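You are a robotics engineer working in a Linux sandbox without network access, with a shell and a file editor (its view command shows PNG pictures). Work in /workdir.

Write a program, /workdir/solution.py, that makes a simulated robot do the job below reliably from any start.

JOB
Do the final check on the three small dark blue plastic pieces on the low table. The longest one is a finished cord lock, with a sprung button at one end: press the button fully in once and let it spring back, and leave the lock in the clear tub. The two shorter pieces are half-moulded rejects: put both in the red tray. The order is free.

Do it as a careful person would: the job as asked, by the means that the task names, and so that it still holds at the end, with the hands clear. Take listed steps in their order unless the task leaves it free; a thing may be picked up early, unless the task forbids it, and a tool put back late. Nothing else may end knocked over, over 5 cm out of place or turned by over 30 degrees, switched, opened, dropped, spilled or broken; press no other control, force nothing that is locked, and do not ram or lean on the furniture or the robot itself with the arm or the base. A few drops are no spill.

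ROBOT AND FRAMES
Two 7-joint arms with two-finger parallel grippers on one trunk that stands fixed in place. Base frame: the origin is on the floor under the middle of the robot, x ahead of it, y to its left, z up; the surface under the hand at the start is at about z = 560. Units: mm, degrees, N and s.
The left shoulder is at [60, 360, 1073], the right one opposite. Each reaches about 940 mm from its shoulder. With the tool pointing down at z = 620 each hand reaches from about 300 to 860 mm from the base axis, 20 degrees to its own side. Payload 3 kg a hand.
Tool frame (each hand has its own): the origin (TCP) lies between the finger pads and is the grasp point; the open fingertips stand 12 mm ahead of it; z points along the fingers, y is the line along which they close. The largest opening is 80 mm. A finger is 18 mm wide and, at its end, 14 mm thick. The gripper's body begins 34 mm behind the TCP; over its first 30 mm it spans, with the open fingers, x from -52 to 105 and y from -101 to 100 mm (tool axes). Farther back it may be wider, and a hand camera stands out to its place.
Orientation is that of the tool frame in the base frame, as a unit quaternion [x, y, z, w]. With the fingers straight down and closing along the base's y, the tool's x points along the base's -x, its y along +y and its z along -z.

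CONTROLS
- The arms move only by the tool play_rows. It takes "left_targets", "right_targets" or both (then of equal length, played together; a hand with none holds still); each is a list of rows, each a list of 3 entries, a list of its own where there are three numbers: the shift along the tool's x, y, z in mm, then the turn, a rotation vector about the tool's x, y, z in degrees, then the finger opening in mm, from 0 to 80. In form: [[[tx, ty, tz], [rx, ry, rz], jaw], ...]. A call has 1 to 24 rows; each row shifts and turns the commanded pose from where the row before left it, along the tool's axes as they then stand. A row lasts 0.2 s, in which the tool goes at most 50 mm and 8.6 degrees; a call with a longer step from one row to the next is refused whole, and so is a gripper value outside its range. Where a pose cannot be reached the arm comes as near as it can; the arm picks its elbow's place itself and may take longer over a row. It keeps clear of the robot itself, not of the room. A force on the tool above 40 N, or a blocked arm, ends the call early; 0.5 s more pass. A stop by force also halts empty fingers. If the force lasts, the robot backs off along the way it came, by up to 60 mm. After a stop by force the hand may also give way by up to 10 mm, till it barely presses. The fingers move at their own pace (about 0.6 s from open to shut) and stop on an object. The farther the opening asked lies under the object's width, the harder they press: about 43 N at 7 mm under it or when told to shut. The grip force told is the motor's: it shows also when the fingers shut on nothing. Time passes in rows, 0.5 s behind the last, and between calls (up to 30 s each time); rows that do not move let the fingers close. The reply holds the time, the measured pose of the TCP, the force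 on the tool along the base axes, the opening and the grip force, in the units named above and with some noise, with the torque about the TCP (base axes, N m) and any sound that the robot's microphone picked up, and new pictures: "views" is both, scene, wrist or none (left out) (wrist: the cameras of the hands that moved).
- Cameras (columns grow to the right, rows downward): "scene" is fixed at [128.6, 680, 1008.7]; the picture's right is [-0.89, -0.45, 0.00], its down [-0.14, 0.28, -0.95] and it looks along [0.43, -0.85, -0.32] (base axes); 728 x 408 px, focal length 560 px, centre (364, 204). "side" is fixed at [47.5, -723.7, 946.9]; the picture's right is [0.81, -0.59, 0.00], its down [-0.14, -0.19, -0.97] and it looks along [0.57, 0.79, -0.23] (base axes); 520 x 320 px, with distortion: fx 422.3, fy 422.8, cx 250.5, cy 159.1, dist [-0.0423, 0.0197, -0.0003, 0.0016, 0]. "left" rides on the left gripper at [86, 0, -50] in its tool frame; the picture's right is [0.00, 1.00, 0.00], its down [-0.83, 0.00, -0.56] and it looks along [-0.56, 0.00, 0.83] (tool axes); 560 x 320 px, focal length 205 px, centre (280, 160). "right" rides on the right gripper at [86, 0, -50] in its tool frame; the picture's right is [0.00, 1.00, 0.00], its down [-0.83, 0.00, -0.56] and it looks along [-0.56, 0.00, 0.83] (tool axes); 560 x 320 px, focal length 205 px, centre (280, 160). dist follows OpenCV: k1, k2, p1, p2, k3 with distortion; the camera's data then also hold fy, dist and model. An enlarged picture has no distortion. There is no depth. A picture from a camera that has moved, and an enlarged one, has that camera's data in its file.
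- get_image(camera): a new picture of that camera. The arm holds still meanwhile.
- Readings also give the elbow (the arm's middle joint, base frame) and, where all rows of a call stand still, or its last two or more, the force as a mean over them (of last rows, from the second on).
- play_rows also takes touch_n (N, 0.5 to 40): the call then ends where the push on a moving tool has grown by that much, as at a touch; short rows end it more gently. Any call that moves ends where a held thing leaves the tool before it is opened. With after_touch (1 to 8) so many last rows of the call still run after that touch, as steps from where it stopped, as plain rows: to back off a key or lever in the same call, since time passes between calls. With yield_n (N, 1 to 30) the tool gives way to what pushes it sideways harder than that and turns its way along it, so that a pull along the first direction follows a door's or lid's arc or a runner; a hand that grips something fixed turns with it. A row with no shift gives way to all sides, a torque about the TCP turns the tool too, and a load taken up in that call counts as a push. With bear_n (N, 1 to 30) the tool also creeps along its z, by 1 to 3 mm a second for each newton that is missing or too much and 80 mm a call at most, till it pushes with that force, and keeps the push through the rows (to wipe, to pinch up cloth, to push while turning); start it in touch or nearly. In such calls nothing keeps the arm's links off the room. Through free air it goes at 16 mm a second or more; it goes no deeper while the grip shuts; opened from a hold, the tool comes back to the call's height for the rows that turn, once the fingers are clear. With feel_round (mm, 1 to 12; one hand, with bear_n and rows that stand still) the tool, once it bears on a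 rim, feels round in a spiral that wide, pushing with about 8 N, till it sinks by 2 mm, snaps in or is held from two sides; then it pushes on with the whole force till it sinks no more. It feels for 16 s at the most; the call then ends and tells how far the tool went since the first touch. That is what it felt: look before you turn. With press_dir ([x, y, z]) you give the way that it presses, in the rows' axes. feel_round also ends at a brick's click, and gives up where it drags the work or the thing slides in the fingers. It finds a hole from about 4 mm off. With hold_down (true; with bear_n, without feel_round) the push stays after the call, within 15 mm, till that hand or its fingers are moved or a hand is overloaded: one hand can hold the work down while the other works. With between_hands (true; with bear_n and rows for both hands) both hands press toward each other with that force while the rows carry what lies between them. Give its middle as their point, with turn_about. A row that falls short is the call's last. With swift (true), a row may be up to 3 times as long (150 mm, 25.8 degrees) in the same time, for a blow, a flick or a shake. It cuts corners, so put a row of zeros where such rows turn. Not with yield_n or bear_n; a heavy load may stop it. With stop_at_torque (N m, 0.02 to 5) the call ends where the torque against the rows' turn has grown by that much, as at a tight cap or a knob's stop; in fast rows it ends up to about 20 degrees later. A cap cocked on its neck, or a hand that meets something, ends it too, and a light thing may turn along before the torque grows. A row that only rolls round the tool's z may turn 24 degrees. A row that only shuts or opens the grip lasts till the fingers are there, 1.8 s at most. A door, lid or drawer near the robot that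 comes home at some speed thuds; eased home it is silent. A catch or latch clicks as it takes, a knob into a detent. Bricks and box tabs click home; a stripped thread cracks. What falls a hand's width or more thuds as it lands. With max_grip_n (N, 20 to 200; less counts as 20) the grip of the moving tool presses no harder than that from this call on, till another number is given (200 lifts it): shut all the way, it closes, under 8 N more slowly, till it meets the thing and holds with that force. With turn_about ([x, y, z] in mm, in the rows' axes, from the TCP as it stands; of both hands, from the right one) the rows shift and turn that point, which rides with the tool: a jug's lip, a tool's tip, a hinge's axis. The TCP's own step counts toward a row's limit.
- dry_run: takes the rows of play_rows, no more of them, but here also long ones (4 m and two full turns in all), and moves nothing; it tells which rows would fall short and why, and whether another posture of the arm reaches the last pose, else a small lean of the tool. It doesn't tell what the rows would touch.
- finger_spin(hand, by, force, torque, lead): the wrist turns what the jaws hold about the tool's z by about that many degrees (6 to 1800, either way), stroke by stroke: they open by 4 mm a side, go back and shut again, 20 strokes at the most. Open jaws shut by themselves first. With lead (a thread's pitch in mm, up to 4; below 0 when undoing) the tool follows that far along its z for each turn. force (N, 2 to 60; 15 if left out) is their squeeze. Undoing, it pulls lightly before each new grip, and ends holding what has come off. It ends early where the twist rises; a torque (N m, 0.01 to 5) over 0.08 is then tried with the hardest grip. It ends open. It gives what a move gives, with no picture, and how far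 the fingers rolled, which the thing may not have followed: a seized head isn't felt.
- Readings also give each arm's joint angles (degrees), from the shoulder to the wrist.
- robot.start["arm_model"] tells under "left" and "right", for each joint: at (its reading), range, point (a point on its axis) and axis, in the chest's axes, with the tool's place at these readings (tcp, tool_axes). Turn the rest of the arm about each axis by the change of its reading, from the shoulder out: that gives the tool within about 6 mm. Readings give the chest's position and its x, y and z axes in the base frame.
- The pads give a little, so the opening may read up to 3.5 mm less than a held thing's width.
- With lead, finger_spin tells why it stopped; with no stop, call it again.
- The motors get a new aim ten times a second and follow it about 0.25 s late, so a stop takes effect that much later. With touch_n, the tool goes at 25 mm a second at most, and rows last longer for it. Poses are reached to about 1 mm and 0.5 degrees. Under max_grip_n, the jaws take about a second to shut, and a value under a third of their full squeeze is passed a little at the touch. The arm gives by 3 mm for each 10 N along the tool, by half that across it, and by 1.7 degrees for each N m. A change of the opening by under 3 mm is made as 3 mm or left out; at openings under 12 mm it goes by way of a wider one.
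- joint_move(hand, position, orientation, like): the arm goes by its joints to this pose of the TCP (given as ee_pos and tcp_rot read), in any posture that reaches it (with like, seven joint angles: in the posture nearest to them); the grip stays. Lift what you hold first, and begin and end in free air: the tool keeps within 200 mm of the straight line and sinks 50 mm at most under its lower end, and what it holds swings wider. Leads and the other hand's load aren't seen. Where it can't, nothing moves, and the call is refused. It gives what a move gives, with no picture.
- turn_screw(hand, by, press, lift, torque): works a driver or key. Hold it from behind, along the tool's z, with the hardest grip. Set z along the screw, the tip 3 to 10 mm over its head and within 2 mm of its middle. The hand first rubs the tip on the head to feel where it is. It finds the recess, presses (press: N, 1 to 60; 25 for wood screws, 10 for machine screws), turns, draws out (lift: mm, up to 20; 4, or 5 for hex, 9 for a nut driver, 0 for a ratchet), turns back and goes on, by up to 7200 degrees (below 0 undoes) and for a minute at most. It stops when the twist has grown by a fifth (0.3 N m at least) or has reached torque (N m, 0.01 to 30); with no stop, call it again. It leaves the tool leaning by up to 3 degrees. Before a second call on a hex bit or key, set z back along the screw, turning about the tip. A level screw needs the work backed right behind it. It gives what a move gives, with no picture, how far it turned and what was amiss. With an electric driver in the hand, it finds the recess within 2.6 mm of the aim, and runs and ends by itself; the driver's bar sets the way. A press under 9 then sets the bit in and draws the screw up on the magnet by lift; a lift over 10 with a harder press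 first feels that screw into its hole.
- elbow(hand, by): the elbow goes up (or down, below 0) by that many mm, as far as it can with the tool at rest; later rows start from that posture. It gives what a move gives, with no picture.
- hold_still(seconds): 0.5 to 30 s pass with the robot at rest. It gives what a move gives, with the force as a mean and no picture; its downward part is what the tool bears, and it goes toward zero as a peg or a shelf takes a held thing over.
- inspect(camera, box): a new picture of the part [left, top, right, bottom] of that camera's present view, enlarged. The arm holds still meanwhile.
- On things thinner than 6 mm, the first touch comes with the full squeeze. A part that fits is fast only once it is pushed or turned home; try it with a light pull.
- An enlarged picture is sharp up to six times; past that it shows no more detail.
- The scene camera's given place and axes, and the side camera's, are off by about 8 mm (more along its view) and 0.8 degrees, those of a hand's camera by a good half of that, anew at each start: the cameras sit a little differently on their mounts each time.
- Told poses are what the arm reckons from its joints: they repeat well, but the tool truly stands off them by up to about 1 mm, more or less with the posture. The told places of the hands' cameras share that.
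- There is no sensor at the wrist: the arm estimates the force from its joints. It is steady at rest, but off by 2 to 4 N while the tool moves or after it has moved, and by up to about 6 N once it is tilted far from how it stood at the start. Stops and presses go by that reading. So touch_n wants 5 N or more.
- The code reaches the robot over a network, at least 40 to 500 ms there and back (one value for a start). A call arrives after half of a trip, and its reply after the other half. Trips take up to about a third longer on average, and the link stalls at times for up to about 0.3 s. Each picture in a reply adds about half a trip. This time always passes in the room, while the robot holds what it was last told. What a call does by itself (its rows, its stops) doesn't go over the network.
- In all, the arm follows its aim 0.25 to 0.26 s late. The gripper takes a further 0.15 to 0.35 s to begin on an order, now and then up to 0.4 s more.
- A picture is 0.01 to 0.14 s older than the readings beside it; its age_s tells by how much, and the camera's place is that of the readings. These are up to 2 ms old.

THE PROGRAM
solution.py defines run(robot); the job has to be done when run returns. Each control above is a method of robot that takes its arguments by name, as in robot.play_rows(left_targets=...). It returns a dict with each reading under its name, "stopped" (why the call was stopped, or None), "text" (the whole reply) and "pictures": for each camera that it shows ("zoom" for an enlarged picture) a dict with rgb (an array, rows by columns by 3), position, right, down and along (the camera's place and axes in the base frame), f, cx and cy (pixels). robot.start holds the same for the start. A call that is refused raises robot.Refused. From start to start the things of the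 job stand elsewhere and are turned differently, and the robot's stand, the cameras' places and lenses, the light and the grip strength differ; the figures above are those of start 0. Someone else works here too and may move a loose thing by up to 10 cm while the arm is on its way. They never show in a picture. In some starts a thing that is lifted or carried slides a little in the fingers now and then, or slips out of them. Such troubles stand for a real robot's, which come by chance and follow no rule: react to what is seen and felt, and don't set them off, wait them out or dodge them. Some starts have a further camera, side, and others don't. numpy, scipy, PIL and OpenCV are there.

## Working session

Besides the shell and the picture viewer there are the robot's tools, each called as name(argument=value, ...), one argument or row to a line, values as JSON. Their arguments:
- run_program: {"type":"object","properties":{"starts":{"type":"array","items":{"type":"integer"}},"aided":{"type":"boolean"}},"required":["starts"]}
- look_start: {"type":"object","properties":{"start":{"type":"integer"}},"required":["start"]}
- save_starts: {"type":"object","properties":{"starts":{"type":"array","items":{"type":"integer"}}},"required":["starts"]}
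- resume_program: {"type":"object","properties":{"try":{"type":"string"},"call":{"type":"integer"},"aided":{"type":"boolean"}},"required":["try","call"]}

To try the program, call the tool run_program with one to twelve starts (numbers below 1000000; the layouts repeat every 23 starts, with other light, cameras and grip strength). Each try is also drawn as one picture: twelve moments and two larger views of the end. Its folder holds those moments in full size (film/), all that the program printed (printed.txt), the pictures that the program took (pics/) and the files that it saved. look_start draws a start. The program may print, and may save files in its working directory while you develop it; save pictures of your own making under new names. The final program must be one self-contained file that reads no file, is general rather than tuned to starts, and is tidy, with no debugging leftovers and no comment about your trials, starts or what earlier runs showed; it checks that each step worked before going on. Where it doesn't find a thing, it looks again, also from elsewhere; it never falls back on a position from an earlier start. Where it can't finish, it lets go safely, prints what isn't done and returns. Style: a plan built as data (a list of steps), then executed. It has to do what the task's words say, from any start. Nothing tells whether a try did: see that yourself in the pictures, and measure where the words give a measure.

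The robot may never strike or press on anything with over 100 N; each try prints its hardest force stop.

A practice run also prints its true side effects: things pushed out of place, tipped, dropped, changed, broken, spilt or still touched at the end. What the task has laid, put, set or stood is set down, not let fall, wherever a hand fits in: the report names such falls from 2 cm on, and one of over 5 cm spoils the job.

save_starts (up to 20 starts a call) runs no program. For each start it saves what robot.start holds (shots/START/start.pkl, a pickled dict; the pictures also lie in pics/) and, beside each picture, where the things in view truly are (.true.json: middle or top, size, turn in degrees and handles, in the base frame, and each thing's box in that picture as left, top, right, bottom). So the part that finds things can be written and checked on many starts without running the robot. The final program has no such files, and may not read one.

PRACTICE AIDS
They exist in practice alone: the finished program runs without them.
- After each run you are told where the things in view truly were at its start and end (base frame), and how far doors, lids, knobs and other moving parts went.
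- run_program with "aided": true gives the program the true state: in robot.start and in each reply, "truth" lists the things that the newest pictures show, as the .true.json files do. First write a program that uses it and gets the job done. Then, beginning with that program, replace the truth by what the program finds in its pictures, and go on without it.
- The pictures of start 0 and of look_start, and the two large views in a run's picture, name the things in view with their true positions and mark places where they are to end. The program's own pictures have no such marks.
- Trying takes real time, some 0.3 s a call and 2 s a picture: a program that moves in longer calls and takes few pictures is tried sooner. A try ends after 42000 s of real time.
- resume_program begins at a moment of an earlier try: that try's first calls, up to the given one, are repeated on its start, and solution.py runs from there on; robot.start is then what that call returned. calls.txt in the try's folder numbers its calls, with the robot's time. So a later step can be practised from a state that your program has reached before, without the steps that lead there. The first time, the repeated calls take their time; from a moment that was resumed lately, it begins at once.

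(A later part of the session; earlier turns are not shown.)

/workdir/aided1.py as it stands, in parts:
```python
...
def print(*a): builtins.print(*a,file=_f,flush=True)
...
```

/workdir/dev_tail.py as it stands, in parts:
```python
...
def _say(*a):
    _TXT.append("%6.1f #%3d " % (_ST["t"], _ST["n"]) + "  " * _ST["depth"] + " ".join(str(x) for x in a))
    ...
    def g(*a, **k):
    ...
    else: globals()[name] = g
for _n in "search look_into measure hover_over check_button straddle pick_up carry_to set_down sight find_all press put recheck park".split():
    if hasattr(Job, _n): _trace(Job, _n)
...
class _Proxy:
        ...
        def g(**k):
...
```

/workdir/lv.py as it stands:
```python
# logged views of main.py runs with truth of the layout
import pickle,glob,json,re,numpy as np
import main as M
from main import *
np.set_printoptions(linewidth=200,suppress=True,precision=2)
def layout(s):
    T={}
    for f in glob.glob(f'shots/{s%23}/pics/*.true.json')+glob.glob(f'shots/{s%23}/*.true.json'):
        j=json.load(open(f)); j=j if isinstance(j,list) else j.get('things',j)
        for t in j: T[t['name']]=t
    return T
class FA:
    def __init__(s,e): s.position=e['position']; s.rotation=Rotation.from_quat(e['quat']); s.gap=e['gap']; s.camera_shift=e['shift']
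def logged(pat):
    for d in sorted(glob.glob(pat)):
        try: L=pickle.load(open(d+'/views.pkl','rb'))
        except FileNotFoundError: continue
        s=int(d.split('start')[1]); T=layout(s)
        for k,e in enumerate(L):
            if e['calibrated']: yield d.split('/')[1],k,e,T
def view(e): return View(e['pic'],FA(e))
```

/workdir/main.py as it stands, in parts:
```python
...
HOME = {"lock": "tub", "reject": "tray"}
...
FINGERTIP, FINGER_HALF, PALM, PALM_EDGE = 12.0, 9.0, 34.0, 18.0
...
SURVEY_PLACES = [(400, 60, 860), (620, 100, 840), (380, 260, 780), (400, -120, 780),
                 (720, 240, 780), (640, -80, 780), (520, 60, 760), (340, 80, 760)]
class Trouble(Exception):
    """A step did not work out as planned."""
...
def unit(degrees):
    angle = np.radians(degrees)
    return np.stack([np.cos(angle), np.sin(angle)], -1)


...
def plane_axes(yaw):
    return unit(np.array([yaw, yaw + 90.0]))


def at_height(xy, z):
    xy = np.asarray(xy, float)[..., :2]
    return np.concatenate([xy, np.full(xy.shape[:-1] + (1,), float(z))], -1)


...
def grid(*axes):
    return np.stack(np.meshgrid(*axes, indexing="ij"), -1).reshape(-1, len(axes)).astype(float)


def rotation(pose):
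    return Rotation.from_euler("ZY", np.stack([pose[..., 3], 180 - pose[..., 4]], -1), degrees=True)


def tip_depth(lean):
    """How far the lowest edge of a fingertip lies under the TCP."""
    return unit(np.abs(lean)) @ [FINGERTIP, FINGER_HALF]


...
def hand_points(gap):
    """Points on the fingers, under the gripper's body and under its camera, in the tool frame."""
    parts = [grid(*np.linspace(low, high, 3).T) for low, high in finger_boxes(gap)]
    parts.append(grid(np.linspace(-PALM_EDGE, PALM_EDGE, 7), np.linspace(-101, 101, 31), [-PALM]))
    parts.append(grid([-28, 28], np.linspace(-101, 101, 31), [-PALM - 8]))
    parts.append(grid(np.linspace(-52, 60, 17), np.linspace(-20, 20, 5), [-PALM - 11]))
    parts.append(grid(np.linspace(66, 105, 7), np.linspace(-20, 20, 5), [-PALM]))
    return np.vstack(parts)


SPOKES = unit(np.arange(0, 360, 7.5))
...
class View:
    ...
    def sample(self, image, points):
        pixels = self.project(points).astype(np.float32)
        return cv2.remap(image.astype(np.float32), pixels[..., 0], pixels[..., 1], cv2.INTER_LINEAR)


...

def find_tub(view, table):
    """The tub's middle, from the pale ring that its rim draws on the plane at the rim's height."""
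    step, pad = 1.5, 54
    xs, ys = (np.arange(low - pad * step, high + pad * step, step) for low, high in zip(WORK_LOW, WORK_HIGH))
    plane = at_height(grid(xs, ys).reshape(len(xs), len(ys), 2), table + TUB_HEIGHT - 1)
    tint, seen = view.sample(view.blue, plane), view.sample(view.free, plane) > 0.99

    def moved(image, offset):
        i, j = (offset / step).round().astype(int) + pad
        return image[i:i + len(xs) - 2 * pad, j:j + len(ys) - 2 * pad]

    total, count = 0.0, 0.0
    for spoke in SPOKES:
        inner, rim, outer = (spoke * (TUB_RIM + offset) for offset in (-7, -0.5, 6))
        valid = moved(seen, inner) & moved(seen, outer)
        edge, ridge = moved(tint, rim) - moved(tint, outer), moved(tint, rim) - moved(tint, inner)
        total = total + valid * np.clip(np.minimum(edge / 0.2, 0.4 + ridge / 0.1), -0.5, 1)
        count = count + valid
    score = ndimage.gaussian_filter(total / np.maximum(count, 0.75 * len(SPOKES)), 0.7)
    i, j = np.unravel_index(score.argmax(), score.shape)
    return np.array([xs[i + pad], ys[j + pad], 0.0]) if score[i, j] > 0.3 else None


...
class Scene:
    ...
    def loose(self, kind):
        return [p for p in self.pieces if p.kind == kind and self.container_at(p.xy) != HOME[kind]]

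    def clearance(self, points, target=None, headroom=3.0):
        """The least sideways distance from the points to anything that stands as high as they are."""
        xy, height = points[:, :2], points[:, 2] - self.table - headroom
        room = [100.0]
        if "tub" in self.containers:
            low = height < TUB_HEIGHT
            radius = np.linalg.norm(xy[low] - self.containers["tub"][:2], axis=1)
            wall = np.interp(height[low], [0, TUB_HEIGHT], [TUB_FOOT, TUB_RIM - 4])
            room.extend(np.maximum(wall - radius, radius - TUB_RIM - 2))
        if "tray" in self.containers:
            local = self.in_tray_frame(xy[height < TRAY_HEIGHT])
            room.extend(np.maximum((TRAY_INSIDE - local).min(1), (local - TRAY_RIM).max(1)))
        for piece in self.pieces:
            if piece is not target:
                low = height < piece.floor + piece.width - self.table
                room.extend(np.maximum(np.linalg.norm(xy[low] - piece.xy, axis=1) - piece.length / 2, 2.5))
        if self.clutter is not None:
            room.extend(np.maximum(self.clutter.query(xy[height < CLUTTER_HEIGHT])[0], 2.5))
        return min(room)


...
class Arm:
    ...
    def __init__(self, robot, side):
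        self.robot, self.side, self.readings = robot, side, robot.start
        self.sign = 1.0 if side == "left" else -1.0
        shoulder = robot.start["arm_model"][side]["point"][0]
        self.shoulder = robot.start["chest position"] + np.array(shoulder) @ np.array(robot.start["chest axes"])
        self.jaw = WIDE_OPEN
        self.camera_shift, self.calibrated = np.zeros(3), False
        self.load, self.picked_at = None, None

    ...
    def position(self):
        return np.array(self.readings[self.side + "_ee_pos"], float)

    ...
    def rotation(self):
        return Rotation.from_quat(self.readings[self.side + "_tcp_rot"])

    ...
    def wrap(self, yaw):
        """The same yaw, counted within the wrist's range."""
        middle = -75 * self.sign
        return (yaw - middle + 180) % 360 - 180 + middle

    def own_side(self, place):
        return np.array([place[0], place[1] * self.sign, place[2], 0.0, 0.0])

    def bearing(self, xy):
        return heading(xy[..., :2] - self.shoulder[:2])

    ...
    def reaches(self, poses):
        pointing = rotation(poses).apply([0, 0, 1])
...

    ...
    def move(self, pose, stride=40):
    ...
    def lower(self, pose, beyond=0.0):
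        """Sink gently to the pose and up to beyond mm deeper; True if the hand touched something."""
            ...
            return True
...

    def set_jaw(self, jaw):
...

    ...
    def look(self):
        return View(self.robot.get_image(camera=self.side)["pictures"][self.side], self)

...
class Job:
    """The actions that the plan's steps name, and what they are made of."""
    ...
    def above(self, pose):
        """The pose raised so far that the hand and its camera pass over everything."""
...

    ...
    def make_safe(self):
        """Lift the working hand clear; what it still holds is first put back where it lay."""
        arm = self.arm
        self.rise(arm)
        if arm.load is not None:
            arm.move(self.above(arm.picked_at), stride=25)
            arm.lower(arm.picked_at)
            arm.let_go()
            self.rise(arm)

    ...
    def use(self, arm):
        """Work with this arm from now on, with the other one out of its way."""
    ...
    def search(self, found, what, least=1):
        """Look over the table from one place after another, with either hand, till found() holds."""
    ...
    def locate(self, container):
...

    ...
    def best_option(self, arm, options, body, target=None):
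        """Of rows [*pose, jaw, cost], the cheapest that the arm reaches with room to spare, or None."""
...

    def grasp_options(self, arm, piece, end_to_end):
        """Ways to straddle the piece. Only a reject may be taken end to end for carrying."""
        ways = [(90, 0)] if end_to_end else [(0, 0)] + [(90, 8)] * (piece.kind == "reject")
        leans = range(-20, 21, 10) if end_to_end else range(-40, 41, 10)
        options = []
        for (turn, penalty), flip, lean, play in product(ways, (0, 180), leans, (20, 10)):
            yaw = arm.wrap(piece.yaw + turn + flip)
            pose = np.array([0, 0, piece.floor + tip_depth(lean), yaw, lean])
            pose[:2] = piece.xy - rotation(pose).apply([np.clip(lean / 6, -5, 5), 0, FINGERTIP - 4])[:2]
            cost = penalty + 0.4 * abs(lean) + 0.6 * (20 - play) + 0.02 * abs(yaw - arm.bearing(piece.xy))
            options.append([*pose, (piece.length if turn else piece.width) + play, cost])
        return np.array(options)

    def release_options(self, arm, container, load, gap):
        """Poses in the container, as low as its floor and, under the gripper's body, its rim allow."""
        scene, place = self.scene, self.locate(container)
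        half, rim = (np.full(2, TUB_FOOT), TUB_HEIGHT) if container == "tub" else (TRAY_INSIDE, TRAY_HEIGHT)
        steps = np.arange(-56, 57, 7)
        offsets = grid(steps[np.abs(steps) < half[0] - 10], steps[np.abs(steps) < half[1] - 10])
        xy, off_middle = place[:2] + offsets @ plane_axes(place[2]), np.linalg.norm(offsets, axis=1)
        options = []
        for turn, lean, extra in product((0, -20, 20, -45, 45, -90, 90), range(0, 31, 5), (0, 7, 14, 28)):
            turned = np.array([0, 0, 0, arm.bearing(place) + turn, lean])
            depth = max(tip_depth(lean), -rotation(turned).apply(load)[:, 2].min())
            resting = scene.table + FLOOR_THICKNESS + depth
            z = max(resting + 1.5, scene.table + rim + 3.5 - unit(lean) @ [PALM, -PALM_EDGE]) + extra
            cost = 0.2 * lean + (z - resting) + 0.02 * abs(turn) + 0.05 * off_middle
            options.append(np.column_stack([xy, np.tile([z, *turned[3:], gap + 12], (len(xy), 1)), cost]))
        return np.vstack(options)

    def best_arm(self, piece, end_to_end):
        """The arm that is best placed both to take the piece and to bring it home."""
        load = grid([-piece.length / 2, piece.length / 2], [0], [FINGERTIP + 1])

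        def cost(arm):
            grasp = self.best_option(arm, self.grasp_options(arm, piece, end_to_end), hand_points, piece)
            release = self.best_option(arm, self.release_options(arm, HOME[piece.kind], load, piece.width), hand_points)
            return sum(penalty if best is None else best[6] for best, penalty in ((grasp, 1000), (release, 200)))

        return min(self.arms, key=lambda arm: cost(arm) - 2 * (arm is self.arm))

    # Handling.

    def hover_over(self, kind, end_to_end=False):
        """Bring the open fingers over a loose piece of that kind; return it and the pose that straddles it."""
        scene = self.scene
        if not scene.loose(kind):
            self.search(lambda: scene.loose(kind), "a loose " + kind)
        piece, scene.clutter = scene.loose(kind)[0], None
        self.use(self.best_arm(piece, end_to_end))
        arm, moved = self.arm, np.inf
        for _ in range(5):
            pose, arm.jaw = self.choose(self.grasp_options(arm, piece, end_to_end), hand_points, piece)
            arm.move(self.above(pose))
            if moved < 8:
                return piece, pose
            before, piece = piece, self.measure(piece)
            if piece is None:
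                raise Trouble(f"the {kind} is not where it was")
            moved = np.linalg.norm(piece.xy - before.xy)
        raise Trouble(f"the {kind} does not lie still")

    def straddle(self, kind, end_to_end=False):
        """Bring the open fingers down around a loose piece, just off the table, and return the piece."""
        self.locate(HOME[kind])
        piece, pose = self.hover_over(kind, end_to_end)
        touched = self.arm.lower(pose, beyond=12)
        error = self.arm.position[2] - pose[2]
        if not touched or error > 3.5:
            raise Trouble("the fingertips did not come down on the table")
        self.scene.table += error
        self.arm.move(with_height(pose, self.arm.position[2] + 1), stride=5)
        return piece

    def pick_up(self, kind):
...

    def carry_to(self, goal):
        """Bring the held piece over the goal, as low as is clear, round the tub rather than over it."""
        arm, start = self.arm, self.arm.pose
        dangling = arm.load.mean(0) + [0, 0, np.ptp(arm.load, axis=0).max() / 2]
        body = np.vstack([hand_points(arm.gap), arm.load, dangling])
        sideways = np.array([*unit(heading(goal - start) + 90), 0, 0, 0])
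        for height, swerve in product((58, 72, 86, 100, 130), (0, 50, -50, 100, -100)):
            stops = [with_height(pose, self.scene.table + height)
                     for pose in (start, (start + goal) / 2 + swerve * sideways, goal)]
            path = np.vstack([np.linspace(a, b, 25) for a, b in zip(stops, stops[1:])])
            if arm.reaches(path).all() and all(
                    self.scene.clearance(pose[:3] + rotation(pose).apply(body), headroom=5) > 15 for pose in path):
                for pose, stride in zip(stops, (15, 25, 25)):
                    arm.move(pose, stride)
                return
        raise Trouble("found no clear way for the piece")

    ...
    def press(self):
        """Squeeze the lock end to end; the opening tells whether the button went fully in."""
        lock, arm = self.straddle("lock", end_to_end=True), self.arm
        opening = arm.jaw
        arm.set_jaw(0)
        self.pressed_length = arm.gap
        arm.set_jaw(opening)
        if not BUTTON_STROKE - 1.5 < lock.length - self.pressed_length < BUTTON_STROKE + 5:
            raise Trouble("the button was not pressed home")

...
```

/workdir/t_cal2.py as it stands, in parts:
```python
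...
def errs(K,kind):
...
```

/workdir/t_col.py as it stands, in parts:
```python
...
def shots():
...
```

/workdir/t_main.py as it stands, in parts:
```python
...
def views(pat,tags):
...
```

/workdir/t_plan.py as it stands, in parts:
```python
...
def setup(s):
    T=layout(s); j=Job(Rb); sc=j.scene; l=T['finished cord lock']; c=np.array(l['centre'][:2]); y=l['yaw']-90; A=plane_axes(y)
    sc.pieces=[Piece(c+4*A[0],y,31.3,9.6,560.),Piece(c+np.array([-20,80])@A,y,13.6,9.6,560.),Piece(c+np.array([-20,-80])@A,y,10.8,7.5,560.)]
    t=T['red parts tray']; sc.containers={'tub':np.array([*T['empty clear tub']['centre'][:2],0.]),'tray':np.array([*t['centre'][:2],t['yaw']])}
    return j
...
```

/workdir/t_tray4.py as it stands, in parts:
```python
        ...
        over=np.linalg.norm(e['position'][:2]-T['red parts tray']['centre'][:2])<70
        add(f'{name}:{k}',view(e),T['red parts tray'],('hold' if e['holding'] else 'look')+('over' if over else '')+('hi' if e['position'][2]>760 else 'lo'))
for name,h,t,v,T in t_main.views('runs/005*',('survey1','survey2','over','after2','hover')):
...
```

```bash
cd /workdir && cat > stats.py <<'EOF'
import re,sys,glob
from lv import layout,np,plane_axes,pickle
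num=r'-?\d+\.?\d*'
for d in sorted(glob.glob(sys.argv[1])):
    s=int(d.split('start')[1]); T=layout(s); l=T['finished cord lock']; c=np.array(l['centre'][:2]); A=plane_axes(l['yaw']-90)
    P=[c+4*A[0],c+np.array([-20,80])@A,c+np.array([-20,-80])@A]
    L=open(d+'/dev.txt').read().split('\n'); errs=[];Ls=[];tz=[];g=[];rel=[];pl=None;n=0
    for k,x in enumerate(L):
        if re.search(r'-> P\(',x) and 'find_pieces' in L[k-1]:
            v=[float(t) for t in re.findall(num,x.split('-> P(')[1])]; xy=np.array(v[:2]); i=int(np.argmin([np.linalg.norm(xy-p) for p in P]))
            errs.append('%s%.1f/%d'%('LBP'[i],np.linalg.norm(xy-P[i]),abs((v[2]-l['yaw'])%180-90))); Ls.append(v[3])
        if 'STOP' in x: tz.append(re.findall(num,x.split('[')[1])[2])
        if 'jaw 0.0' in x: g.append(x.split('gap ')[1].split()[0])
        if 'lower(' in x and 'False' in x: v=re.findall(num,x.split('[')[1]); rel.append('%s/%.0f'%(v[2],float(v[4])))
    cal=[e for e in pickle.load(open(d+'/views.pkl','rb')) if not e['calibrated']]
    print(s,*errs,'| L',*Ls[:2],'| z',*tz,'| g',*g,'| rel',*rel,'| cal',len(cal),'!!'*any('!!' in x for x in L),'DRY'*any('DRY' in x for x in L),'SND'*any('SOUND' in x for x in L))
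EOF
python3 stats.py 'runs/013*'
```

```text
2001 L1.1/2 L0.8/1 L1.0/1 P0.9/1 B0.7/1 | L 31.3 31.2 | z 572.4 572.3 572.4 572.5 | g 25.9 8.9 6.7 9.1 | rel 591.8/0 579.8/15 580.7/25 | cal 8   
2002 L0.8/2 L1.2/1 L1.1/0 B0.7/1 P1.1/2 | L 30.9 31.0 | z 572.2 572.2 572. 572.2 | g 25.9 8.9 9.2 6.8 | rel 591.7/0 578.6/0 578.9/0 | cal 8   
2003 L0.9/2 L0.6/0 L0.7/0 P0.7/1 B0.8/0 | L 31.0 31.1 | z 572.6 572.8 572.7 572.9 | g 26.2 9.1 6.6 9.1 | rel 594./5 578.9/0 579.6/0 | cal 8   
2004 L1.1/1 L0.9/1 L1.0/0 B0.4/0 P0.5/1 | L 30.9 31.1 | z 572.6 572.6 572.2 572.2 | g 25.9 9.1 9.1 6.6 | rel 592.1/0 587.6/30 587.6/30 | cal 8   
2005 L0.8/2 L1.2/1 L1.0/1 P0.4/1 B1.9/0 | L 31.0 31.0 | z 572.3 572.4 572.4 572.5 | g 25.7 8.7 6.5 9.0 | rel 591.9/0 579./0 578.8/0 | cal 8   
2006 L1.0/1 L1.0/0 L0.7/0 P1.5/0 B1.2/0 | L 31.1 31.3 | z 572.1 572.2 572.3 572.2 | g 25.9 8.9 6.7 9.2 | rel 591.7/0 578.8/0 578.7/0 | cal 8   
2007 L0.9/1 L1.7/1 L1.8/1 P1.5/0 B1.5/0 | L 31.2 31.2 | z 572.1 572.1 572.3 571.9 | g 25.8 8.8 6.4 9.0 | rel 602.4/25 578.3/0 578.3/0 | cal 4   
2008 L1.0/2 L1.2/1 L1.3/1 B0.4/0 P0.3/1 | L 31.4 31.2 | z 572.8 572.6 572.6 572.7 | g 25.8 8.7 9.1 6.5 | rel 592.1/0 579.9/5 587.1/15 | cal 8   
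2009 L2.0/2 L2.1/1 L2.1/1 B0.8/0 P0.9/1 | L 31.2 31.2 | z 573. 573.2 572.4 572.4 | g 25.9 8.6 9.4 6.5 | rel 592.7/0 579.3/10 579./5 | cal 8   
2010 L1.2/0 L1.3/1 L1.5/1 P1.6/2 B2.4/1 | L 31.3 31.3 | z 572.3 575.3 572.6 575. | g 25.9 9.2 6.8 9.4 | rel 592.4/0 578.6/0 582.4/0 | cal 8   
2011 L0.5/2 L0.5/1 L0.4/1 P0.8/1 B1.1/1 | L 31.2 31.5 | z 572.4 572.4 572. 572.2 | g 26.0 9.2 6.8 9.2 | rel 591.9/0 578.3/0 579./0 | cal 8   
2012 L0.3/1 L0.8/0 L1.0/0 B1.7/0 P0.8/1 | L 31.0 31.2 | z 572.1 572.2 572.1 572.2 | g 26.0 9.0 9.2 6.8 | rel 591.7/0 578.4/0 579./0 | cal 8   
```

```bash
cd /workdir && grep -h "lower(" runs/013_start2010/dev.txt | cut -c1-100; cat > t_tub2.py <<'EOF'
from lv import *
import inspect,collections,sys,t_col
src=inspect.getsource(M.find_tub).replace("return np.array([xs[i + pad], ys[j + pad], 0.0]) if score[i, j] > 0.3 else None","return np.array([xs[i + pad], ys[j + pad]]),score[i,j],count[i,j]/len(SPOKES)").replace('def find_tub','def ft')
exec(src)
S=collections.defaultdict(list)
def add(name,v,T,tag):
    q,sc,cn=ft(v,560.); e=np.linalg.norm(q-T['empty clear tub']['centre'][:2]); S[tag].append([e,sc,cn])
    if e>(25 if tag=='start' else 8) and sc>0.22: print(name,tag,np.array([e,sc,cn]))
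for name,k,e,T in logged(sys.argv[1]):
    if e['kind']=='get_image':
        over=np.linalg.norm(e['position'][:2]-T['empty clear tub']['centre'][:2])<50
        add(f'{name}:{k}',view(e),T,('hold' if e['holding'] else 'look')+('over' if over else '')+('hi' if e['position'][2]>760 else 'lo'))
if len(sys.argv)>2:
    for s,h,e,T in t_col.shots(): add(f'{s}{h}',view(e),T,'start')
for k,a in sorted(S.items()):
    a=np.array(a); g=a[:,0]<(25 if k=='start' else 8)
    print(k,len(a),'accepted',(a[:,1]>0.3).sum(),'right: score pct',np.percentile(a[g,1],[0,10,50]) if g.any() else '', 'wrong max',a[~g,1].max() if (~g).any() else '')
EOF
timeout 570 python3 t_tub2.py 'runs/0[01][378]*' 1
```

```text
  26.0 # 22     lower(right, [508.2  63.1 572.   92.2   0. ]) -> True
  59.2 # 48       lower(left, [509.1  60.8 574.7   1.4  20. ]) -> True
  74.7 # 61     lower(left, [578.  214.5 592.4 -15.7   0. ]) -> False
  94.9 # 75       lower(right, [487.  -17.3 572.9  -0.1   0. ]) -> True
 110.3 # 88     lower(right, [ 712.1 -123.3  578.6   65.     0. ]) -> False
 128.7 #101       lower(right, [484.  143.2 575.    1.2  20. ]) -> True
 145.0 #114     lower(right, [ 742.  -124.5  582.4   20.     0. ]) -> False
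007_start19:65 lookhi [11.1   0.25  0.73]
008_start39:53 lookhi [11.18  0.31  0.52]
008_start44:11 lookhi [9.66 0.4  0.85]
013_start2001:4 lookhi [11.4   0.38  0.73]
013_start2007:4 lookhi [8.32 0.35 1.  ]
1035right start [31.05  0.32  0.67]
holdlo 51 accepted 2 right: score pct [0.08 0.09 0.13] wrong max 0.15330572787275304
holdoverlo 23 accepted 23 right: score pct [0.62 0.8  0.87] wrong max 
lookhi 117 accepted 96 right: score pct [0.14 0.33 0.66] wrong max 0.3992979311897106
looklo 115 accepted 14 right: score pct [0.11 0.13 0.31] wrong max 0.1753350365572396
lookoverhi 46 accepted 46 right: score pct [0.79 0.83 0.87] wrong max 
start 206 accepted 198 right: score pct [0.14 0.35 0.53] wrong max 0.3206223724603418
```

```bash
cd /workdir && cp main.py main_v2.py && python3 - <<'EOF'
s=open('main.py').read()
def rep(a,b):
    global s
    assert s.count(a)>=1,a
    s=s.replace(a,b)
def between(a,b,new):
    global s
    i=s.index(a); j=s.index(b,i); s=s[:i]+new+s[j:]
rep("np.linspace(-20, 20, 5), [-PALM]))","np.linspace(-20, 20, 5), [-PALM + 2]))")
rep('''        room = [100.0]
''','''        room = [100.0 if points[:, 2].min() > self.table - 1.5 else 0.0]
''')
between('    def grasp_options','    def release_options','''    def grasp_options(self, arm, piece, end_to_end):
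        """Ways to straddle the piece. Only a reject may be taken end to end for carrying."""
        ways = [(90, 0)] if end_to_end else [(0, 0)] + [(90, 8)] * (piece.kind == "reject")
        skews = (0,) if end_to_end else range(-30, 31, 15)
        options = []
        for (turn, penalty), skew, flip, lean, play in product(ways, skews, (0, 180), range(-40, 41, 10), (20, 10)):
            yaw = arm.wrap(piece.yaw + turn + skew + flip)
            pose = np.array([0, 0, piece.floor + tip_depth(lean), yaw, lean])
            pose[:2] = piece.xy - rotation(pose).apply([np.clip(lean / 6, -5, 5), 0, FINGERTIP - 4])[:2]
            jaw = np.abs(unit(turn + skew)) @ [piece.width, piece.length] + play
            cost = penalty + 0.4 * abs(lean) + 0.6 * (abs(skew) + 20 - play) + 0.02 * abs(yaw - arm.bearing(piece.xy))
            options.append([*pose, jaw, cost])
        return np.array(options)

''')
rep('''        xy, off_middle = place[:2] + offsets @ plane_axes(place[2]), np.linalg.norm(offsets, axis=1)
''','''        xy = place[:2] + offsets @ plane_axes(place[2])
        awkward = 0.05 * np.linalg.norm(offsets, axis=1)
        for piece in scene.pieces:
            awkward += 0.2 * np.maximum(40 - np.linalg.norm(xy - piece.xy, axis=1), 0)
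''')
rep("0.02 * abs(turn) + 0.05 * off_middle","0.02 * abs(turn) + awkward")
between('    def best_arm','    # Handling','''    def best_grasp(self, arm, piece, end_to_end):
        return self.best_option(arm, self.grasp_options(arm, piece, end_to_end), hand_points, piece)

    def best_arm(self, piece, end_to_end):
        """The arm that is best placed both to take the piece and to bring it home."""
        load = grid([-piece.length / 2, piece.length / 2], [0], [FINGERTIP + 1])

        def cost(arm):
            grasp = self.best_grasp(arm, piece, end_to_end)
            release = self.best_option(arm, self.release_options(arm, HOME[piece.kind], load, piece.width), hand_points)
            return sum(penalty if best is None else best[6] for best, penalty in ((grasp, 1000), (release, 200)))

        return min(self.arms, key=lambda arm: cost(arm) - 2 * (arm is self.arm))

''')
between('    def hover_over','        self.use(self.best_arm','''    def loose_piece(self, kind):
        """A piece of that kind that is not yet home; it and its container are looked for if need be."""
        scene = self.scene
        self.locate(HOME[kind])
        if not scene.loose(kind):
            self.search(lambda: scene.loose(kind), "a loose " + kind)
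        scene.clutter = None
        return scene.loose(kind)[0]

    def hover_over(self, kind, end_to_end=False):
        """Bring the open fingers over a loose piece of that kind; return it and the pose that straddles it."""
        piece = self.loose_piece(kind)
''')
rep('''        self.locate(HOME[kind])
        piece, pose = self.hover_over''','''        piece, pose = self.hover_over''')
rep("picked_at","safe_place")
rep("what it still holds is first put back where it lay.","what it still holds is first laid on the table.")
rep('''    def carry_to(self''','''    def bring_into_the_open(self, kind):
        """Move a piece to a bare part of the table, well away from the tub."""
        scene, tub = self.scene, self.locate("tub")[:2]
        self.arm.move(self.arm.own_side(SURVEY_PLACES[0]))
        view, patch = self.arm.look(), grid(range(-44, 45, 2), range(-44, 45, 2))
        bare = [xy for xy in grid(range(380, 541, 20), range(-120, 121, 20)) if np.linalg.norm(xy - tub) > 200
                and view.sample(view.wood & view.free, at_height([xy + patch], scene.table)).min() > 0.5]
        if not bare:
            raise Trouble("found no bare place on the table")
        self.pick_up(kind)
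        self.arm.safe_place[:2] = min(bare, key=self.arm.distance)
        self.make_safe()

    def carry_to(self''')
rep('''        lock, arm = self.straddle("lock", end_to_end=True), self.arm
''','''        lock = self.loose_piece("lock")
        if all(self.best_grasp(arm, lock, end_to_end=True) is None for arm in self.arms):
            self.bring_into_the_open("lock")
        lock, arm = self.straddle("lock", end_to_end=True), self.arm
''')
open('main.py','w').write(s)
EOF
sed -i 's/"search look_into measure/"bring_into_the_open search look_into measure/' dev_tail.py
timeout 570 python3 t_plan.py 92
```

```text
moved 3 tray norelease [868.92 -17.58 -51.  ]
moved 6 tub norelease [893.69 -14.51   0.  ]
moved 9 tub nograsp [548.77 152.32   0.  ]
moved 3 tray norelease [ 889.73 -150.63  -51.  ]
moved 21 tray norelease [900.3  -86.89 -21.  ]
('moved', 0) {'ok': 91}
moved press {'ok': 88, 'nograsp': 3}
('slip', 0) {'ok': 52, 'home': 25, 'nograsp': 10}
('moved', 1) {'ok': 91}
('slip', 1) {'ok': 74, 'home': 14, 'nograsp': 1}
('moved', 2) {'ok': 91}
('slip', 2) {'ok': 59, 'home': 23, 'nograsp': 4}
('moved', 'tub') {'ok': 90, 'norelease': 1, 'nograsp': 1}
('moved', 'tray') {'ok': 89, 'norelease': 3}
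63.8424596786499
```

```bash
cd /workdir && cat > dev_fault.py <<'EOF'


# ======== dev fault injection (own faults, to exercise the recovery code)
_F = {}
def _note(*a): _say("FAULT", *a); print("FAULT", *a)
def _shift(rng, lo=30): return rng.uniform(lo, 100) * unit(rng.uniform(0, 360))
_find_all, _carry, _hover, _sight, _setdown = Job.find_all, Job.carry_to, Job.hover_over, Job.sight, Job.set_down
def find_all(self):
    _find_all(self); rng, sc = _F["rng"], self.scene
    if "awkward" in _F["kinds"]:
        self.pick_up("lock"); tub = sc.containers["tub"][:2]
        self.arm.safe_place[:2] = tub - rng.uniform(105, 135) * unit(rng.uniform(-25, 25)); _note("lock laid at", self.arm.safe_place[:2] - tub)
        self.make_safe(); _find_all(self)
    if "piece" in _F["kinds"]:
        p = sc.pieces[rng.integers(3)]; d = _shift(rng); p.xy = p.xy + d; _note("piece", p.kind, d)
    if "container" in _F["kinds"]:
        n = ["tub", "tray"][rng.integers(2)]; d = _shift(rng); sc.containers[n] = sc.containers[n] + [*d, 0]; _note(n, d)
def carry_to(self, goal):
    arm = self.arm
    if np.linalg.norm(goal[:2] - arm.position[:2]) > 60:
        _F["carry"] += 1
        if _F["carry"] in _F["slips"]:
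            start, frac, move = arm.position[:2], _F["rng"].uniform(0.05, 1), arm.move
            total = np.linalg.norm(goal[:2] - start)
            def m(pose, stride=40):
                a, b = (np.linalg.norm(x - start) / total for x in (arm.position[:2], pose[:2]))
                if b < frac: return move(pose, stride)
                move(arm.pose + (pose - arm.pose) * (frac - a) / (b - a), stride); _note("slip at", arm.position)
                arm.robot.play_rows(**{arm.side + "_targets": [[[0, 0, 0], [0, 0, 0], 22.0]]})
                arm.set_jaw(0)
            arm.move = m
            try: return _carry(self, goal)
            finally: del arm.move
    return _carry(self, goal)
def hover_over(self, kind, end_to_end=False):
    piece, pose = _hover(self, kind, end_to_end); _F["hover"] += 1
    if _F["hover"] == _F["late"]:
        for _ in range(50):
            d = _shift(_F["rng"], 8) * _F["rng"].choice([0.3, 1]); q = pose + [*d, 0, 0, 0]
            if self.scene.clearance(q[:3] + rotation(q).apply(hand_points(self.arm.jaw)), piece) > 5 and self.arm.reaches(q[None])[0]: break
        _note("late", kind, end_to_end, d); piece.xy = piece.xy + d; pose = q; self.arm.move(self.above(pose))
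    return piece, pose
def set_down(self, container):
    _F["down"] += 1
    if _F["down"] == _F["latebox"]:
        d = _F["rng"].uniform(40, 100) * unit(_F["rng"].uniform(110, 250)); _note("late", container, d)
        self.scene.containers[container] = self.scene.containers[container] + [*d, 0]; _F["blind"] = True
    return _setdown(self, container)
def sight(self, container):
    if not _F.pop("blind", False): _sight(self, container)
Job.find_all, Job.carry_to, Job.hover_over, Job.sight, Job.set_down = find_all, carry_to, hover_over, sight, set_down
_run2 = run
def run(robot):
    rng = np.random.default_rng(int(abs(sum(robot.start["left_ee_pos"]) + sum(robot.start["right_ee_pos"])) * 10))
    kinds = list(rng.choice(KINDS, NK, replace=False))
    _F.update(rng=rng, kinds=kinds, carry=0, hover=0, down=0, slips=[int(rng.integers(1, 4))] if "slip" in kinds else [1, 3] if "slips" in kinds else [],
              late=rng.choice([1, 1, 3, 4, 5]) if "late" in kinds else -1, latebox=rng.integers(1, 4) if "latebox" in kinds else -1)
    _run2(robot)
EOF
(cat main.py dev_tail.py dev_fault.py; echo 'KINDS, NK = ["slips", "piece", "container", "late", "latebox", "awkward"], 2') > solution.py && python3 -c "import solution"
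```

```text
(no output)
```

run_program(
  starts=[500001,500002,500003,500004,500005,500006,500007,500008,500009,500010],
  aided=true,
)

```text
start 500001: the program ran to its end; ended at 214 s after 162 calls; force stops 0; side effects: none; picture: runs/014_start500001/film.png
truly, at the start (base frame, mm): finished cord lock middle [471.0, 82.0, 565.0], turned 96.0 degrees; cord lock button middle [483.0, 83.0, 565.0], slid to -0.0 (shut 0.0, open 5.0); empty clear tub middle [664.0, 204.0, 591.0], turned 1.0 degrees; half-moulded barrel middle [444.0, 160.0, 565.0], turned 96.0 degrees; red parts tray middle [603.0, -130.0, 577.0], turned 121.0 degrees; half-moulded plunger middle [459.0, 1.0, 563.0], turned 96.0 degrees; parcel scale middle [584.0, 475.0, 575.0], turned 96.0 degrees; wing nut middle [571.0, 92.0, 570.0], turned 96.0 degrees
truly, at the end (base frame, mm): finished cord lock middle [703.0, 215.0, 569.0], turned 12.0 degrees; cord lock button middle [706.0, 204.0, 569.0], slid to -0.0 (shut 0.0, open 5.0); empty clear tub middle [664.0, 204.0, 591.0], turned 1.0 degrees; half-moulded barrel middle [602.0, -129.0, 569.0], turned 69.0 degrees; red parts tray middle [603.0, -130.0, 577.0], turned 121.0 degrees; half-moulded plunger middle [584.0, -94.0, 568.0], turned 23.0 degrees; parcel scale middle [584.0, 475.0, 575.0], turned 96.0 degrees; cord lock barrel middle [536.0, -855.0, 725.0], turned 8.0 degrees; cord lock barrel middle [502.0, -866.0, 725.0], turned 131.0 degrees
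truly, parts that move: cord lock button slides from 0 (shut) to 5 (open) mm: -0 at the start, -0 to 5 on the way, -0 at the end; parcel scale tare button slides from 0 (shut) to 2 (open) mm: -0 at the start, -0 to -0 on the way, -0 at the end
FAULT piece reject [-90.4  32. ]
FAULT slip at [629.7 200.  660.4]
leave the cord lock in the tub: the piece slipped out of the fingers
FAULT slip at [511.7 -37.7 618.6]
put the second reject in the tray: the piece slipped out of the fingers
The job is done.
t=214 calls=162 pics=56 cpu=8

start 500002: the program ran to its end; ended at 245 s after 182 calls; force stops 0; side effects: none; picture: runs/014_start500002/film.png
truly, at the start (base frame, mm): finished cord lock middle [500.0, -29.0, 565.0], turned 84.0 degrees; empty clear tub middle [701.0, 80.0, 591.0], turned 92.0 degrees; half-moulded barrel middle [488.0, 53.0, 565.0], turned 84.0 degrees; red parts tray middle [586.0, -250.0, 577.0], turned 20.0 degrees; half-moulded plunger middle [471.0, -106.0, 563.0], turned 84.0 degrees; parcel scale middle [689.0, 333.0, 575.0], turned 84.0 degrees; wing nut middle [599.0, -39.0, 570.0], turned 84.0 degrees; parcel scale tare button middle [839.0, 405.0, 591.0], slid to -0.0 (shut 0.0, open 2.0)
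truly, at the end (base frame, mm): finished cord lock middle [673.0, 77.0, 569.0], turned 87.0 degrees; cord lock button middle [685.0, 76.0, 569.0], slid to -0.0 (shut 0.0, open 5.0); empty clear tub middle [701.0, 80.0, 591.0], turned 92.0 degrees; half-moulded barrel middle [584.0, -250.0, 569.0], turned 102.0 degrees; red parts tray middle [586.0, -250.0, 577.0], turned 20.0 degrees; half-moulded plunger middle [618.0, -238.0, 568.0], turned 102.0 degrees
truly, parts that move: parcel scale tare button slides from 0 (shut) to 2 (open) mm: -0 at the start, -0 to -0 on the way, -0 at the end; cord lock button slides from 0 (shut) to 5 (open) mm: -0 at the start, -0 to 5 on the way, -0 at the end
FAULT lock laid at [-118.   -35.8]
FAULT piece lock [  1.1 -34.7]
press the cord lock's button fully in: found no pose that the hand reaches and has room in
The job is done.
t=245 calls=182 pics=54 cpu=8

start 500003: the program ran to its end; ended at 202 s after 173 calls; force stops 0; side effects: none; picture: runs/014_start500003/film.png
truly, at the start (base frame, mm): finished cord lock middle [540.0, -42.0, 565.0], turned 85.0 degrees; empty clear tub middle [809.0, -26.0, 591.0], turned -104.0 degrees; half-moulded barrel middle [527.0, 39.0, 565.0], turned 85.0 degrees; red parts tray middle [705.0, -230.0, 577.0], turned 79.0 degrees; half-moulded plunger middle [514.0, -120.0, 563.0], turned 85.0 degrees; wing nut middle [640.0, -50.0, 570.0], turned 85.0 degrees
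truly, at the end (base frame, mm): finished cord lock middle [797.0, -28.0, 569.0], turned 114.0 degrees; cord lock button middle [807.0, -24.0, 569.0], slid to -0.0 (shut 0.0, open 5.0); empty clear tub middle [811.0, -26.0, 591.0], turned -103.0 degrees; half-moulded barrel middle [705.0, -230.0, 569.0], turned 102.0 degrees; red parts tray middle [706.0, -230.0, 577.0], turned 79.0 degrees
truly, parts that move: cord lock button slides from 0 (shut) to 5 (open) mm: -0 at the start, -0 to 5 on the way, -0 at the end; parcel scale tare button slides from 0 (shut) to 2 (open) mm: -0 at the start, -0 to -0 on the way, -0 at the end
FAULT lock laid at [-107.    29.9]
FAULT late tray [-49.8 -85.8]
The job is done.
t=202 calls=173 pics=45 cpu=9

start 500004: the program ran to its end; ended at 218 s after 181 calls; force stops 0; side effects: none; picture: runs/014_start500004/film.png
truly, at the start (base frame, mm): finished cord lock middle [450.0, 73.0, 565.0], turned 95.0 degrees; cord lock button middle [461.0, 74.0, 565.0], slid to -0.0 (shut 0.0, open 5.0); empty clear tub middle [689.0, 148.0, 591.0], turned 171.0 degrees; half-moulded barrel middle [423.0, 151.0, 565.0], turned 95.0 degrees; red parts tray middle [759.0, -70.0, 577.0], turned -82.0 degrees; half-moulded plunger middle [438.0, -9.0, 563.0], turned 95.0 degrees; parcel scale middle [565.0, 465.0, 575.0], turned 95.0 degrees; wing nut middle [550.0, 82.0, 570.0], turned 95.0 degrees; parcel scale tare button middle [699.0, 565.0, 591.0], slid to -0.0 (shut 0.0, open 2.0)
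truly, at the end (base frame, mm): finished cord lock middle [663.0, 148.0, 569.0], turned 70.0 degrees; cord lock button middle [673.0, 144.0, 569.0], slid to -0.0 (shut 0.0, open 5.0); empty clear tub middle [689.0, 148.0, 591.0], turned 171.0 degrees; half-moulded barrel middle [762.0, -82.0, 569.0], turned 112.0 degrees; red parts tray middle [760.0, -69.0, 577.0], turned -82.0 degrees; half-moulded plunger middle [744.0, -44.0, 568.0], turned 112.0 degrees; parcel scale middle [565.0, 465.0, 575.0], turned 95.0 degrees; cord lock barrel middle [509.0, -865.0, 725.0], turned 8.0 degrees; cord lock barrel middle [476.0, -876.0, 725.0], turned 130.0 degrees
truly, parts that move: cord lock button slides from 0 (shut) to 5 (open) mm: -0 at the start, -0 to 5 on the way, -0 at the end; parcel scale tare button slides from 0 (shut) to 2 (open) mm: -0 at the start, -0 to -0 on the way, -0 at the end
FAULT tray [  9.  -33.9]
FAULT late tray [-26.1 -68.1]
put the second reject in the tray: could not get down into the tray
The job is done.
t=218 calls=181 pics=47 cpu=12

start 500005: the program ran to its end; ended at 185 s after 188 calls; force stops 0; side effects: none; picture: runs/014_start500005/film.png
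truly, at the start (base frame, mm): finished cord lock middle [496.0, 37.0, 565.0], turned 97.0 degrees; empty clear tub middle [734.0, 174.0, 591.0], turned 61.0 degrees; half-moulded barrel middle [467.0, 114.0, 565.0], turned 97.0 degrees; red parts tray middle [770.0, -85.0, 577.0], turned 93.0 degrees; half-moulded plunger middle [486.0, -45.0, 563.0], turned 97.0 degrees; wing nut middle [596.0, 48.0, 570.0], turned 97.0 degrees; parcel scale middle [601.0, 432.0, 575.0], turned 97.0 degrees
truly, at the end (base frame, mm): finished cord lock middle [757.0, 166.0, 569.0], turned -174.0 degrees; cord lock button middle [758.0, 155.0, 569.0], slid to -0.0 (shut 0.0, open 5.0); empty clear tub middle [734.0, 174.0, 591.0], turned 61.0 degrees; half-moulded barrel middle [767.0, -104.0, 569.0], turned 112.0 degrees; red parts tray middle [770.0, -85.0, 577.0], turned 93.0 degrees; half-moulded plunger middle [766.0, -57.0, 568.0], turned 109.0 degrees; parcel scale middle [601.0, 432.0, 575.0], turned 97.0 degrees
truly, parts that move: cord lock button slides from 0 (shut) to 5 (open) mm: -0 at the start, -0 to 5 on the way, -0 at the end; parcel scale tare button slides from 0 (shut) to 2 (open) mm: -0 at the start, -0 to -0 on the way, -0 at the end
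FAULT late lock True [ 0.8 28.2]
press the cord lock's button fully in: the button was not pressed home
FAULT slip at [678.5 159.9 660.4]
leave the cord lock in the tub: the piece slipped out of the fingers
FAULT slip at [604.3 -52.7 618.5]
put the second reject in the tray: the piece slipped out of the fingers
The job is done.
t=185 calls=188 pics=72 cpu=12

start 500006: the program ran to its end; ended at 170 s after 149 calls; force stops 0; side effects: none; picture: runs/014_start500006/film.png
truly, at the start (base frame, mm): finished cord lock middle [505.0, 62.0, 565.0], turned 91.0 degrees; empty clear tub middle [577.0, 215.0, 591.0], turned 1.0 degrees; half-moulded barrel middle [483.0, 141.0, 565.0], turned 91.0 degrees; red parts tray middle [713.0, -124.0, 577.0], turned 176.0 degrees; wing nut middle [605.0, 65.0, 570.0], turned 91.0 degrees; parcel scale middle [645.0, 446.0, 575.0], turned 91.0 degrees
truly, at the end (base frame, mm): finished cord lock middle [565.0, 198.0, 569.0], turned 129.0 degrees; cord lock button middle [574.0, 205.0, 569.0], slid to -0.0 (shut 0.0, open 5.0); empty clear tub middle [577.0, 215.0, 591.0], turned 1.0 degrees; half-moulded barrel middle [712.0, -129.0, 569.0], turned 131.0 degrees; red parts tray middle [713.0, -124.0, 577.0], turned 176.0 degrees; half-moulded plunger middle [672.0, -116.0, 568.0], turned 111.0 degrees; parcel scale middle [645.0, 446.0, 575.0], turned 91.0 degrees; cord lock barrel middle [503.0, -878.0, 725.0], turned 4.0 degrees
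truly, parts that move: cord lock button slides from 0 (shut) to 5 (open) mm: -0 at the start, -0 to 5 on the way, -0 at the end; parcel scale tare button slides from 0 (shut) to 2 (open) mm: -0 at the start, -0 to -0 on the way, -0 at the end
FAULT late reject False [-13.4  16.5]
put the second reject in the tray: the fingertips did not come down on the table
FAULT late tray [-41.    5.9]
The job is done.
t=170 calls=149 pics=43 cpu=7

start 500007: the program ran to its end; ended at 217 s after 170 calls; force stops 0; side effects: none; picture: runs/014_start500007/film.png
truly, at the start (base frame, mm): finished cord lock middle [468.0, 58.0, 565.0], turned 92.0 degrees; cord lock button middle [479.0, 58.0, 565.0], slid to -0.0 (shut 0.0, open 5.0); empty clear tub middle [626.0, 193.0, 591.0], turned 97.0 degrees; half-moulded barrel middle [446.0, 137.0, 565.0], turned 92.0 degrees; red parts tray middle [706.0, -131.0, 577.0], turned 32.0 degrees; half-moulded plunger middle [450.0, -23.0, 563.0], turned 92.0 degrees; wing nut middle [568.0, 61.0, 570.0], turned 92.0 degrees; parcel scale middle [608.0, 442.0, 575.0], turned 92.0 degrees
truly, at the end (base frame, mm): finished cord lock middle [655.0, 194.0, 569.0], turned -141.0 degrees; cord lock button middle [648.0, 203.0, 569.0], slid to -0.0 (shut 0.0, open 5.0); empty clear tub middle [626.0, 193.0, 591.0], turned 97.0 degrees; half-moulded barrel middle [719.0, -136.0, 569.0], turned -25.0 degrees; red parts tray middle [706.0, -131.0, 577.0], turned 32.0 degrees; half-moulded plunger middle [676.0, -151.0, 568.0], turned 111.0 degrees; parcel scale middle [608.0, 442.0, 575.0], turned 92.0 degrees
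truly, parts that move: cord lock button slides from 0 (shut) to 5 (open) mm: -0 at the start, -0 to 5 on the way, -0 at the end; parcel scale tare button slides from 0 (shut) to 2 (open) mm: -0 at the start, -0 to -0 on the way, -0 at the end
FAULT slip at [574.3 167.3 661.2]
leave the cord lock in the tub: the piece slipped out of the fingers
FAULT late tray [-74.9 -33.1]
FAULT slip at [475.9 -42.6 618.4]
put the second reject in the tray: the piece slipped out of the fingers
put the second reject in the tray: the reject is not seen in the tray
The job is done.
t=217 calls=170 pics=48 cpu=8

start 500008: the program ran to its end; ended at 250 s after 201 calls; force stops 0; side effects: none; picture: runs/014_start500008/film.png
truly, at the start (base frame, mm): finished cord lock middle [453.0, 7.0, 565.0], turned 95.0 degrees; cord lock button middle [464.0, 8.0, 565.0], slid to -0.0 (shut 0.0, open 5.0); empty clear tub middle [693.0, 64.0, 591.0], turned -161.0 degrees; half-moulded barrel middle [426.0, 86.0, 565.0], turned 95.0 degrees; red parts tray middle [714.0, -137.0, 577.0], turned 52.0 degrees; half-moulded plunger middle [439.0, -74.0, 563.0], turned 95.0 degrees; parcel scale middle [572.0, 398.0, 575.0], turned 95.0 degrees; wing nut middle [552.0, 15.0, 570.0], turned 95.0 degrees; parcel scale tare button middle [707.0, 496.0, 591.0], slid to -0.0 (shut 0.0, open 2.0)
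truly, at the end (base frame, mm): finished cord lock middle [670.0, 47.0, 569.0], turned 124.0 degrees; cord lock button middle [679.0, 53.0, 569.0], slid to -0.0 (shut 0.0, open 5.0); empty clear tub middle [695.0, 63.0, 591.0], turned -160.0 degrees; half-moulded barrel middle [712.0, -139.0, 569.0], turned 109.0 degrees; red parts tray middle [714.0, -137.0, 577.0], turned 52.0 degrees; parcel scale middle [572.0, 398.0, 575.0], turned 95.0 degrees; parcel scale tare button middle [707.0, 496.0, 591.0], slid to -0.0 (shut 0.0, open 2.0)
truly, parts that move: cord lock button slides from 0 (shut) to 5 (open) mm: -0 at the start, -0 to 5 on the way, -0 at the end; parcel scale tare button slides from 0 (shut) to 2 (open) mm: -0 at the start, -0 to -0 on the way, -0 at the end
FAULT lock laid at [-109.3   16.8]
FAULT slip at [479.4 -56.  659.5]
leave the cord lock in the tub: the piece slipped out of the fingers
FAULT slip at [ 666.7 -127.8  617.7]
put the first reject in the tray: the piece slipped out of the fingers
The job is done.
t=250 calls=201 pics=65 cpu=7

start 500009: the program ran to its end; ended at 227 s after 174 calls; force stops 1, the hardest at 59 N; side effects: none; picture: runs/014_start500009/film.png
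truly, at the start (base frame, mm): finished cord lock middle [497.0, 67.0, 565.0], turned 96.0 degrees; cord lock button middle [508.0, 69.0, 565.0], slid to -0.0 (shut 0.0, open 5.0); empty clear tub middle [703.0, 224.0, 591.0], turned -61.0 degrees; half-moulded barrel middle [469.0, 145.0, 565.0], turned 96.0 degrees; red parts tray middle [675.0, -107.0, 577.0], turned -87.0 degrees; half-moulded plunger middle [485.0, -14.0, 563.0], turned 96.0 degrees; parcel scale middle [608.0, 461.0, 575.0], turned 96.0 degrees; wing nut middle [597.0, 77.0, 570.0], turned 96.0 degrees; parcel scale tare button middle [741.0, 562.0, 591.0], slid to -0.0 (shut 0.0, open 2.0)
truly, at the end (base frame, mm): finished cord lock middle [674.0, 232.0, 569.0], turned 78.0 degrees; cord lock button middle [685.0, 230.0, 569.0], slid to -0.0 (shut 0.0, open 5.0); empty clear tub middle [703.0, 224.0, 591.0], turned -61.0 degrees; half-moulded barrel middle [675.0, -107.0, 569.0], turned 112.0 degrees; red parts tray middle [675.0, -107.0, 577.0], turned -87.0 degrees; half-moulded plunger middle [673.0, -71.0, 567.0], turned 22.0 degrees; parcel scale middle [608.0, 461.0, 575.0], turned 96.0 degrees
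truly, parts that move: cord lock button slides from 0 (shut) to 5 (open) mm: -0 at the start, -0 to 5 on the way, -0 at the end; parcel scale tare button slides from 0 (shut) to 2 (open) mm: -0 at the start, -0 to -0 on the way, -0 at the end
FAULT late lock True [-19.7  -7.2]
press the cord lock's button fully in: the fingertips did not come down on the table
FAULT late tub [-27.1  46.4]
leave the cord lock in the tub: stopped in row 3 (left hand): the force on the tool passed its limit at 59 N (the readings are from after the stop); the commanded pose is now the measured one
The job is done.
t=226 calls=174 pics=51 cpu=11

start 500010: the program ran to its end; ended at 309 s after 212 calls; force stops 0; side effects: none; picture: runs/014_start500010/film.png
truly, at the start (base frame, mm): finished cord lock middle [504.0, 12.0, 565.0], turned 88.0 degrees; cord lock button middle [516.0, 12.0, 565.0], slid to -0.0 (shut 0.0, open 5.0); empty clear tub middle [704.0, 46.0, 591.0], turned 176.0 degrees; half-moulded barrel middle [487.0, 92.0, 565.0], turned 88.0 degrees; red parts tray middle [785.0, -141.0, 577.0], turned 2.0 degrees; half-moulded plunger middle [482.0, -67.0, 563.0], turned 88.0 degrees; wing nut middle [604.0, 9.0, 570.0], turned 88.0 degrees; parcel scale middle [665.0, 387.0, 575.0], turned 88.0 degrees; parcel scale tare button middle [810.0, 471.0, 591.0], slid to -0.0 (shut 0.0, open 2.0)
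truly, at the end (base frame, mm): finished cord lock middle [668.0, 52.0, 569.0], turned -55.0 degrees; cord lock button middle [677.0, 59.0, 569.0], slid to -0.0 (shut 0.0, open 5.0); empty clear tub middle [705.0, 46.0, 591.0], turned 177.0 degrees; red parts tray middle [785.0, -141.0, 577.0], turned 2.0 degrees; parcel scale middle [665.0, 387.0, 575.0], turned 88.0 degrees
truly, parts that move: cord lock button slides from 0 (shut) to 5 (open) mm: -0 at the start, -0 to 5 on the way, -0 at the end; parcel scale tare button slides from 0 (shut) to 2 (open) mm: -0 at the start, -0 to -0 on the way, -0 at the end
FAULT lock laid at [-106.8   23.4]
FAULT slip at [566.8 -20.9 660.3]
leave the cord lock in the tub: the piece slipped out of the fingers
FAULT slip at [636.7 -81.9 618.7]
put the first reject in the tray: the piece slipped out of the fingers
The job is done.
t=309 calls=212 pics=63 cpu=12
```

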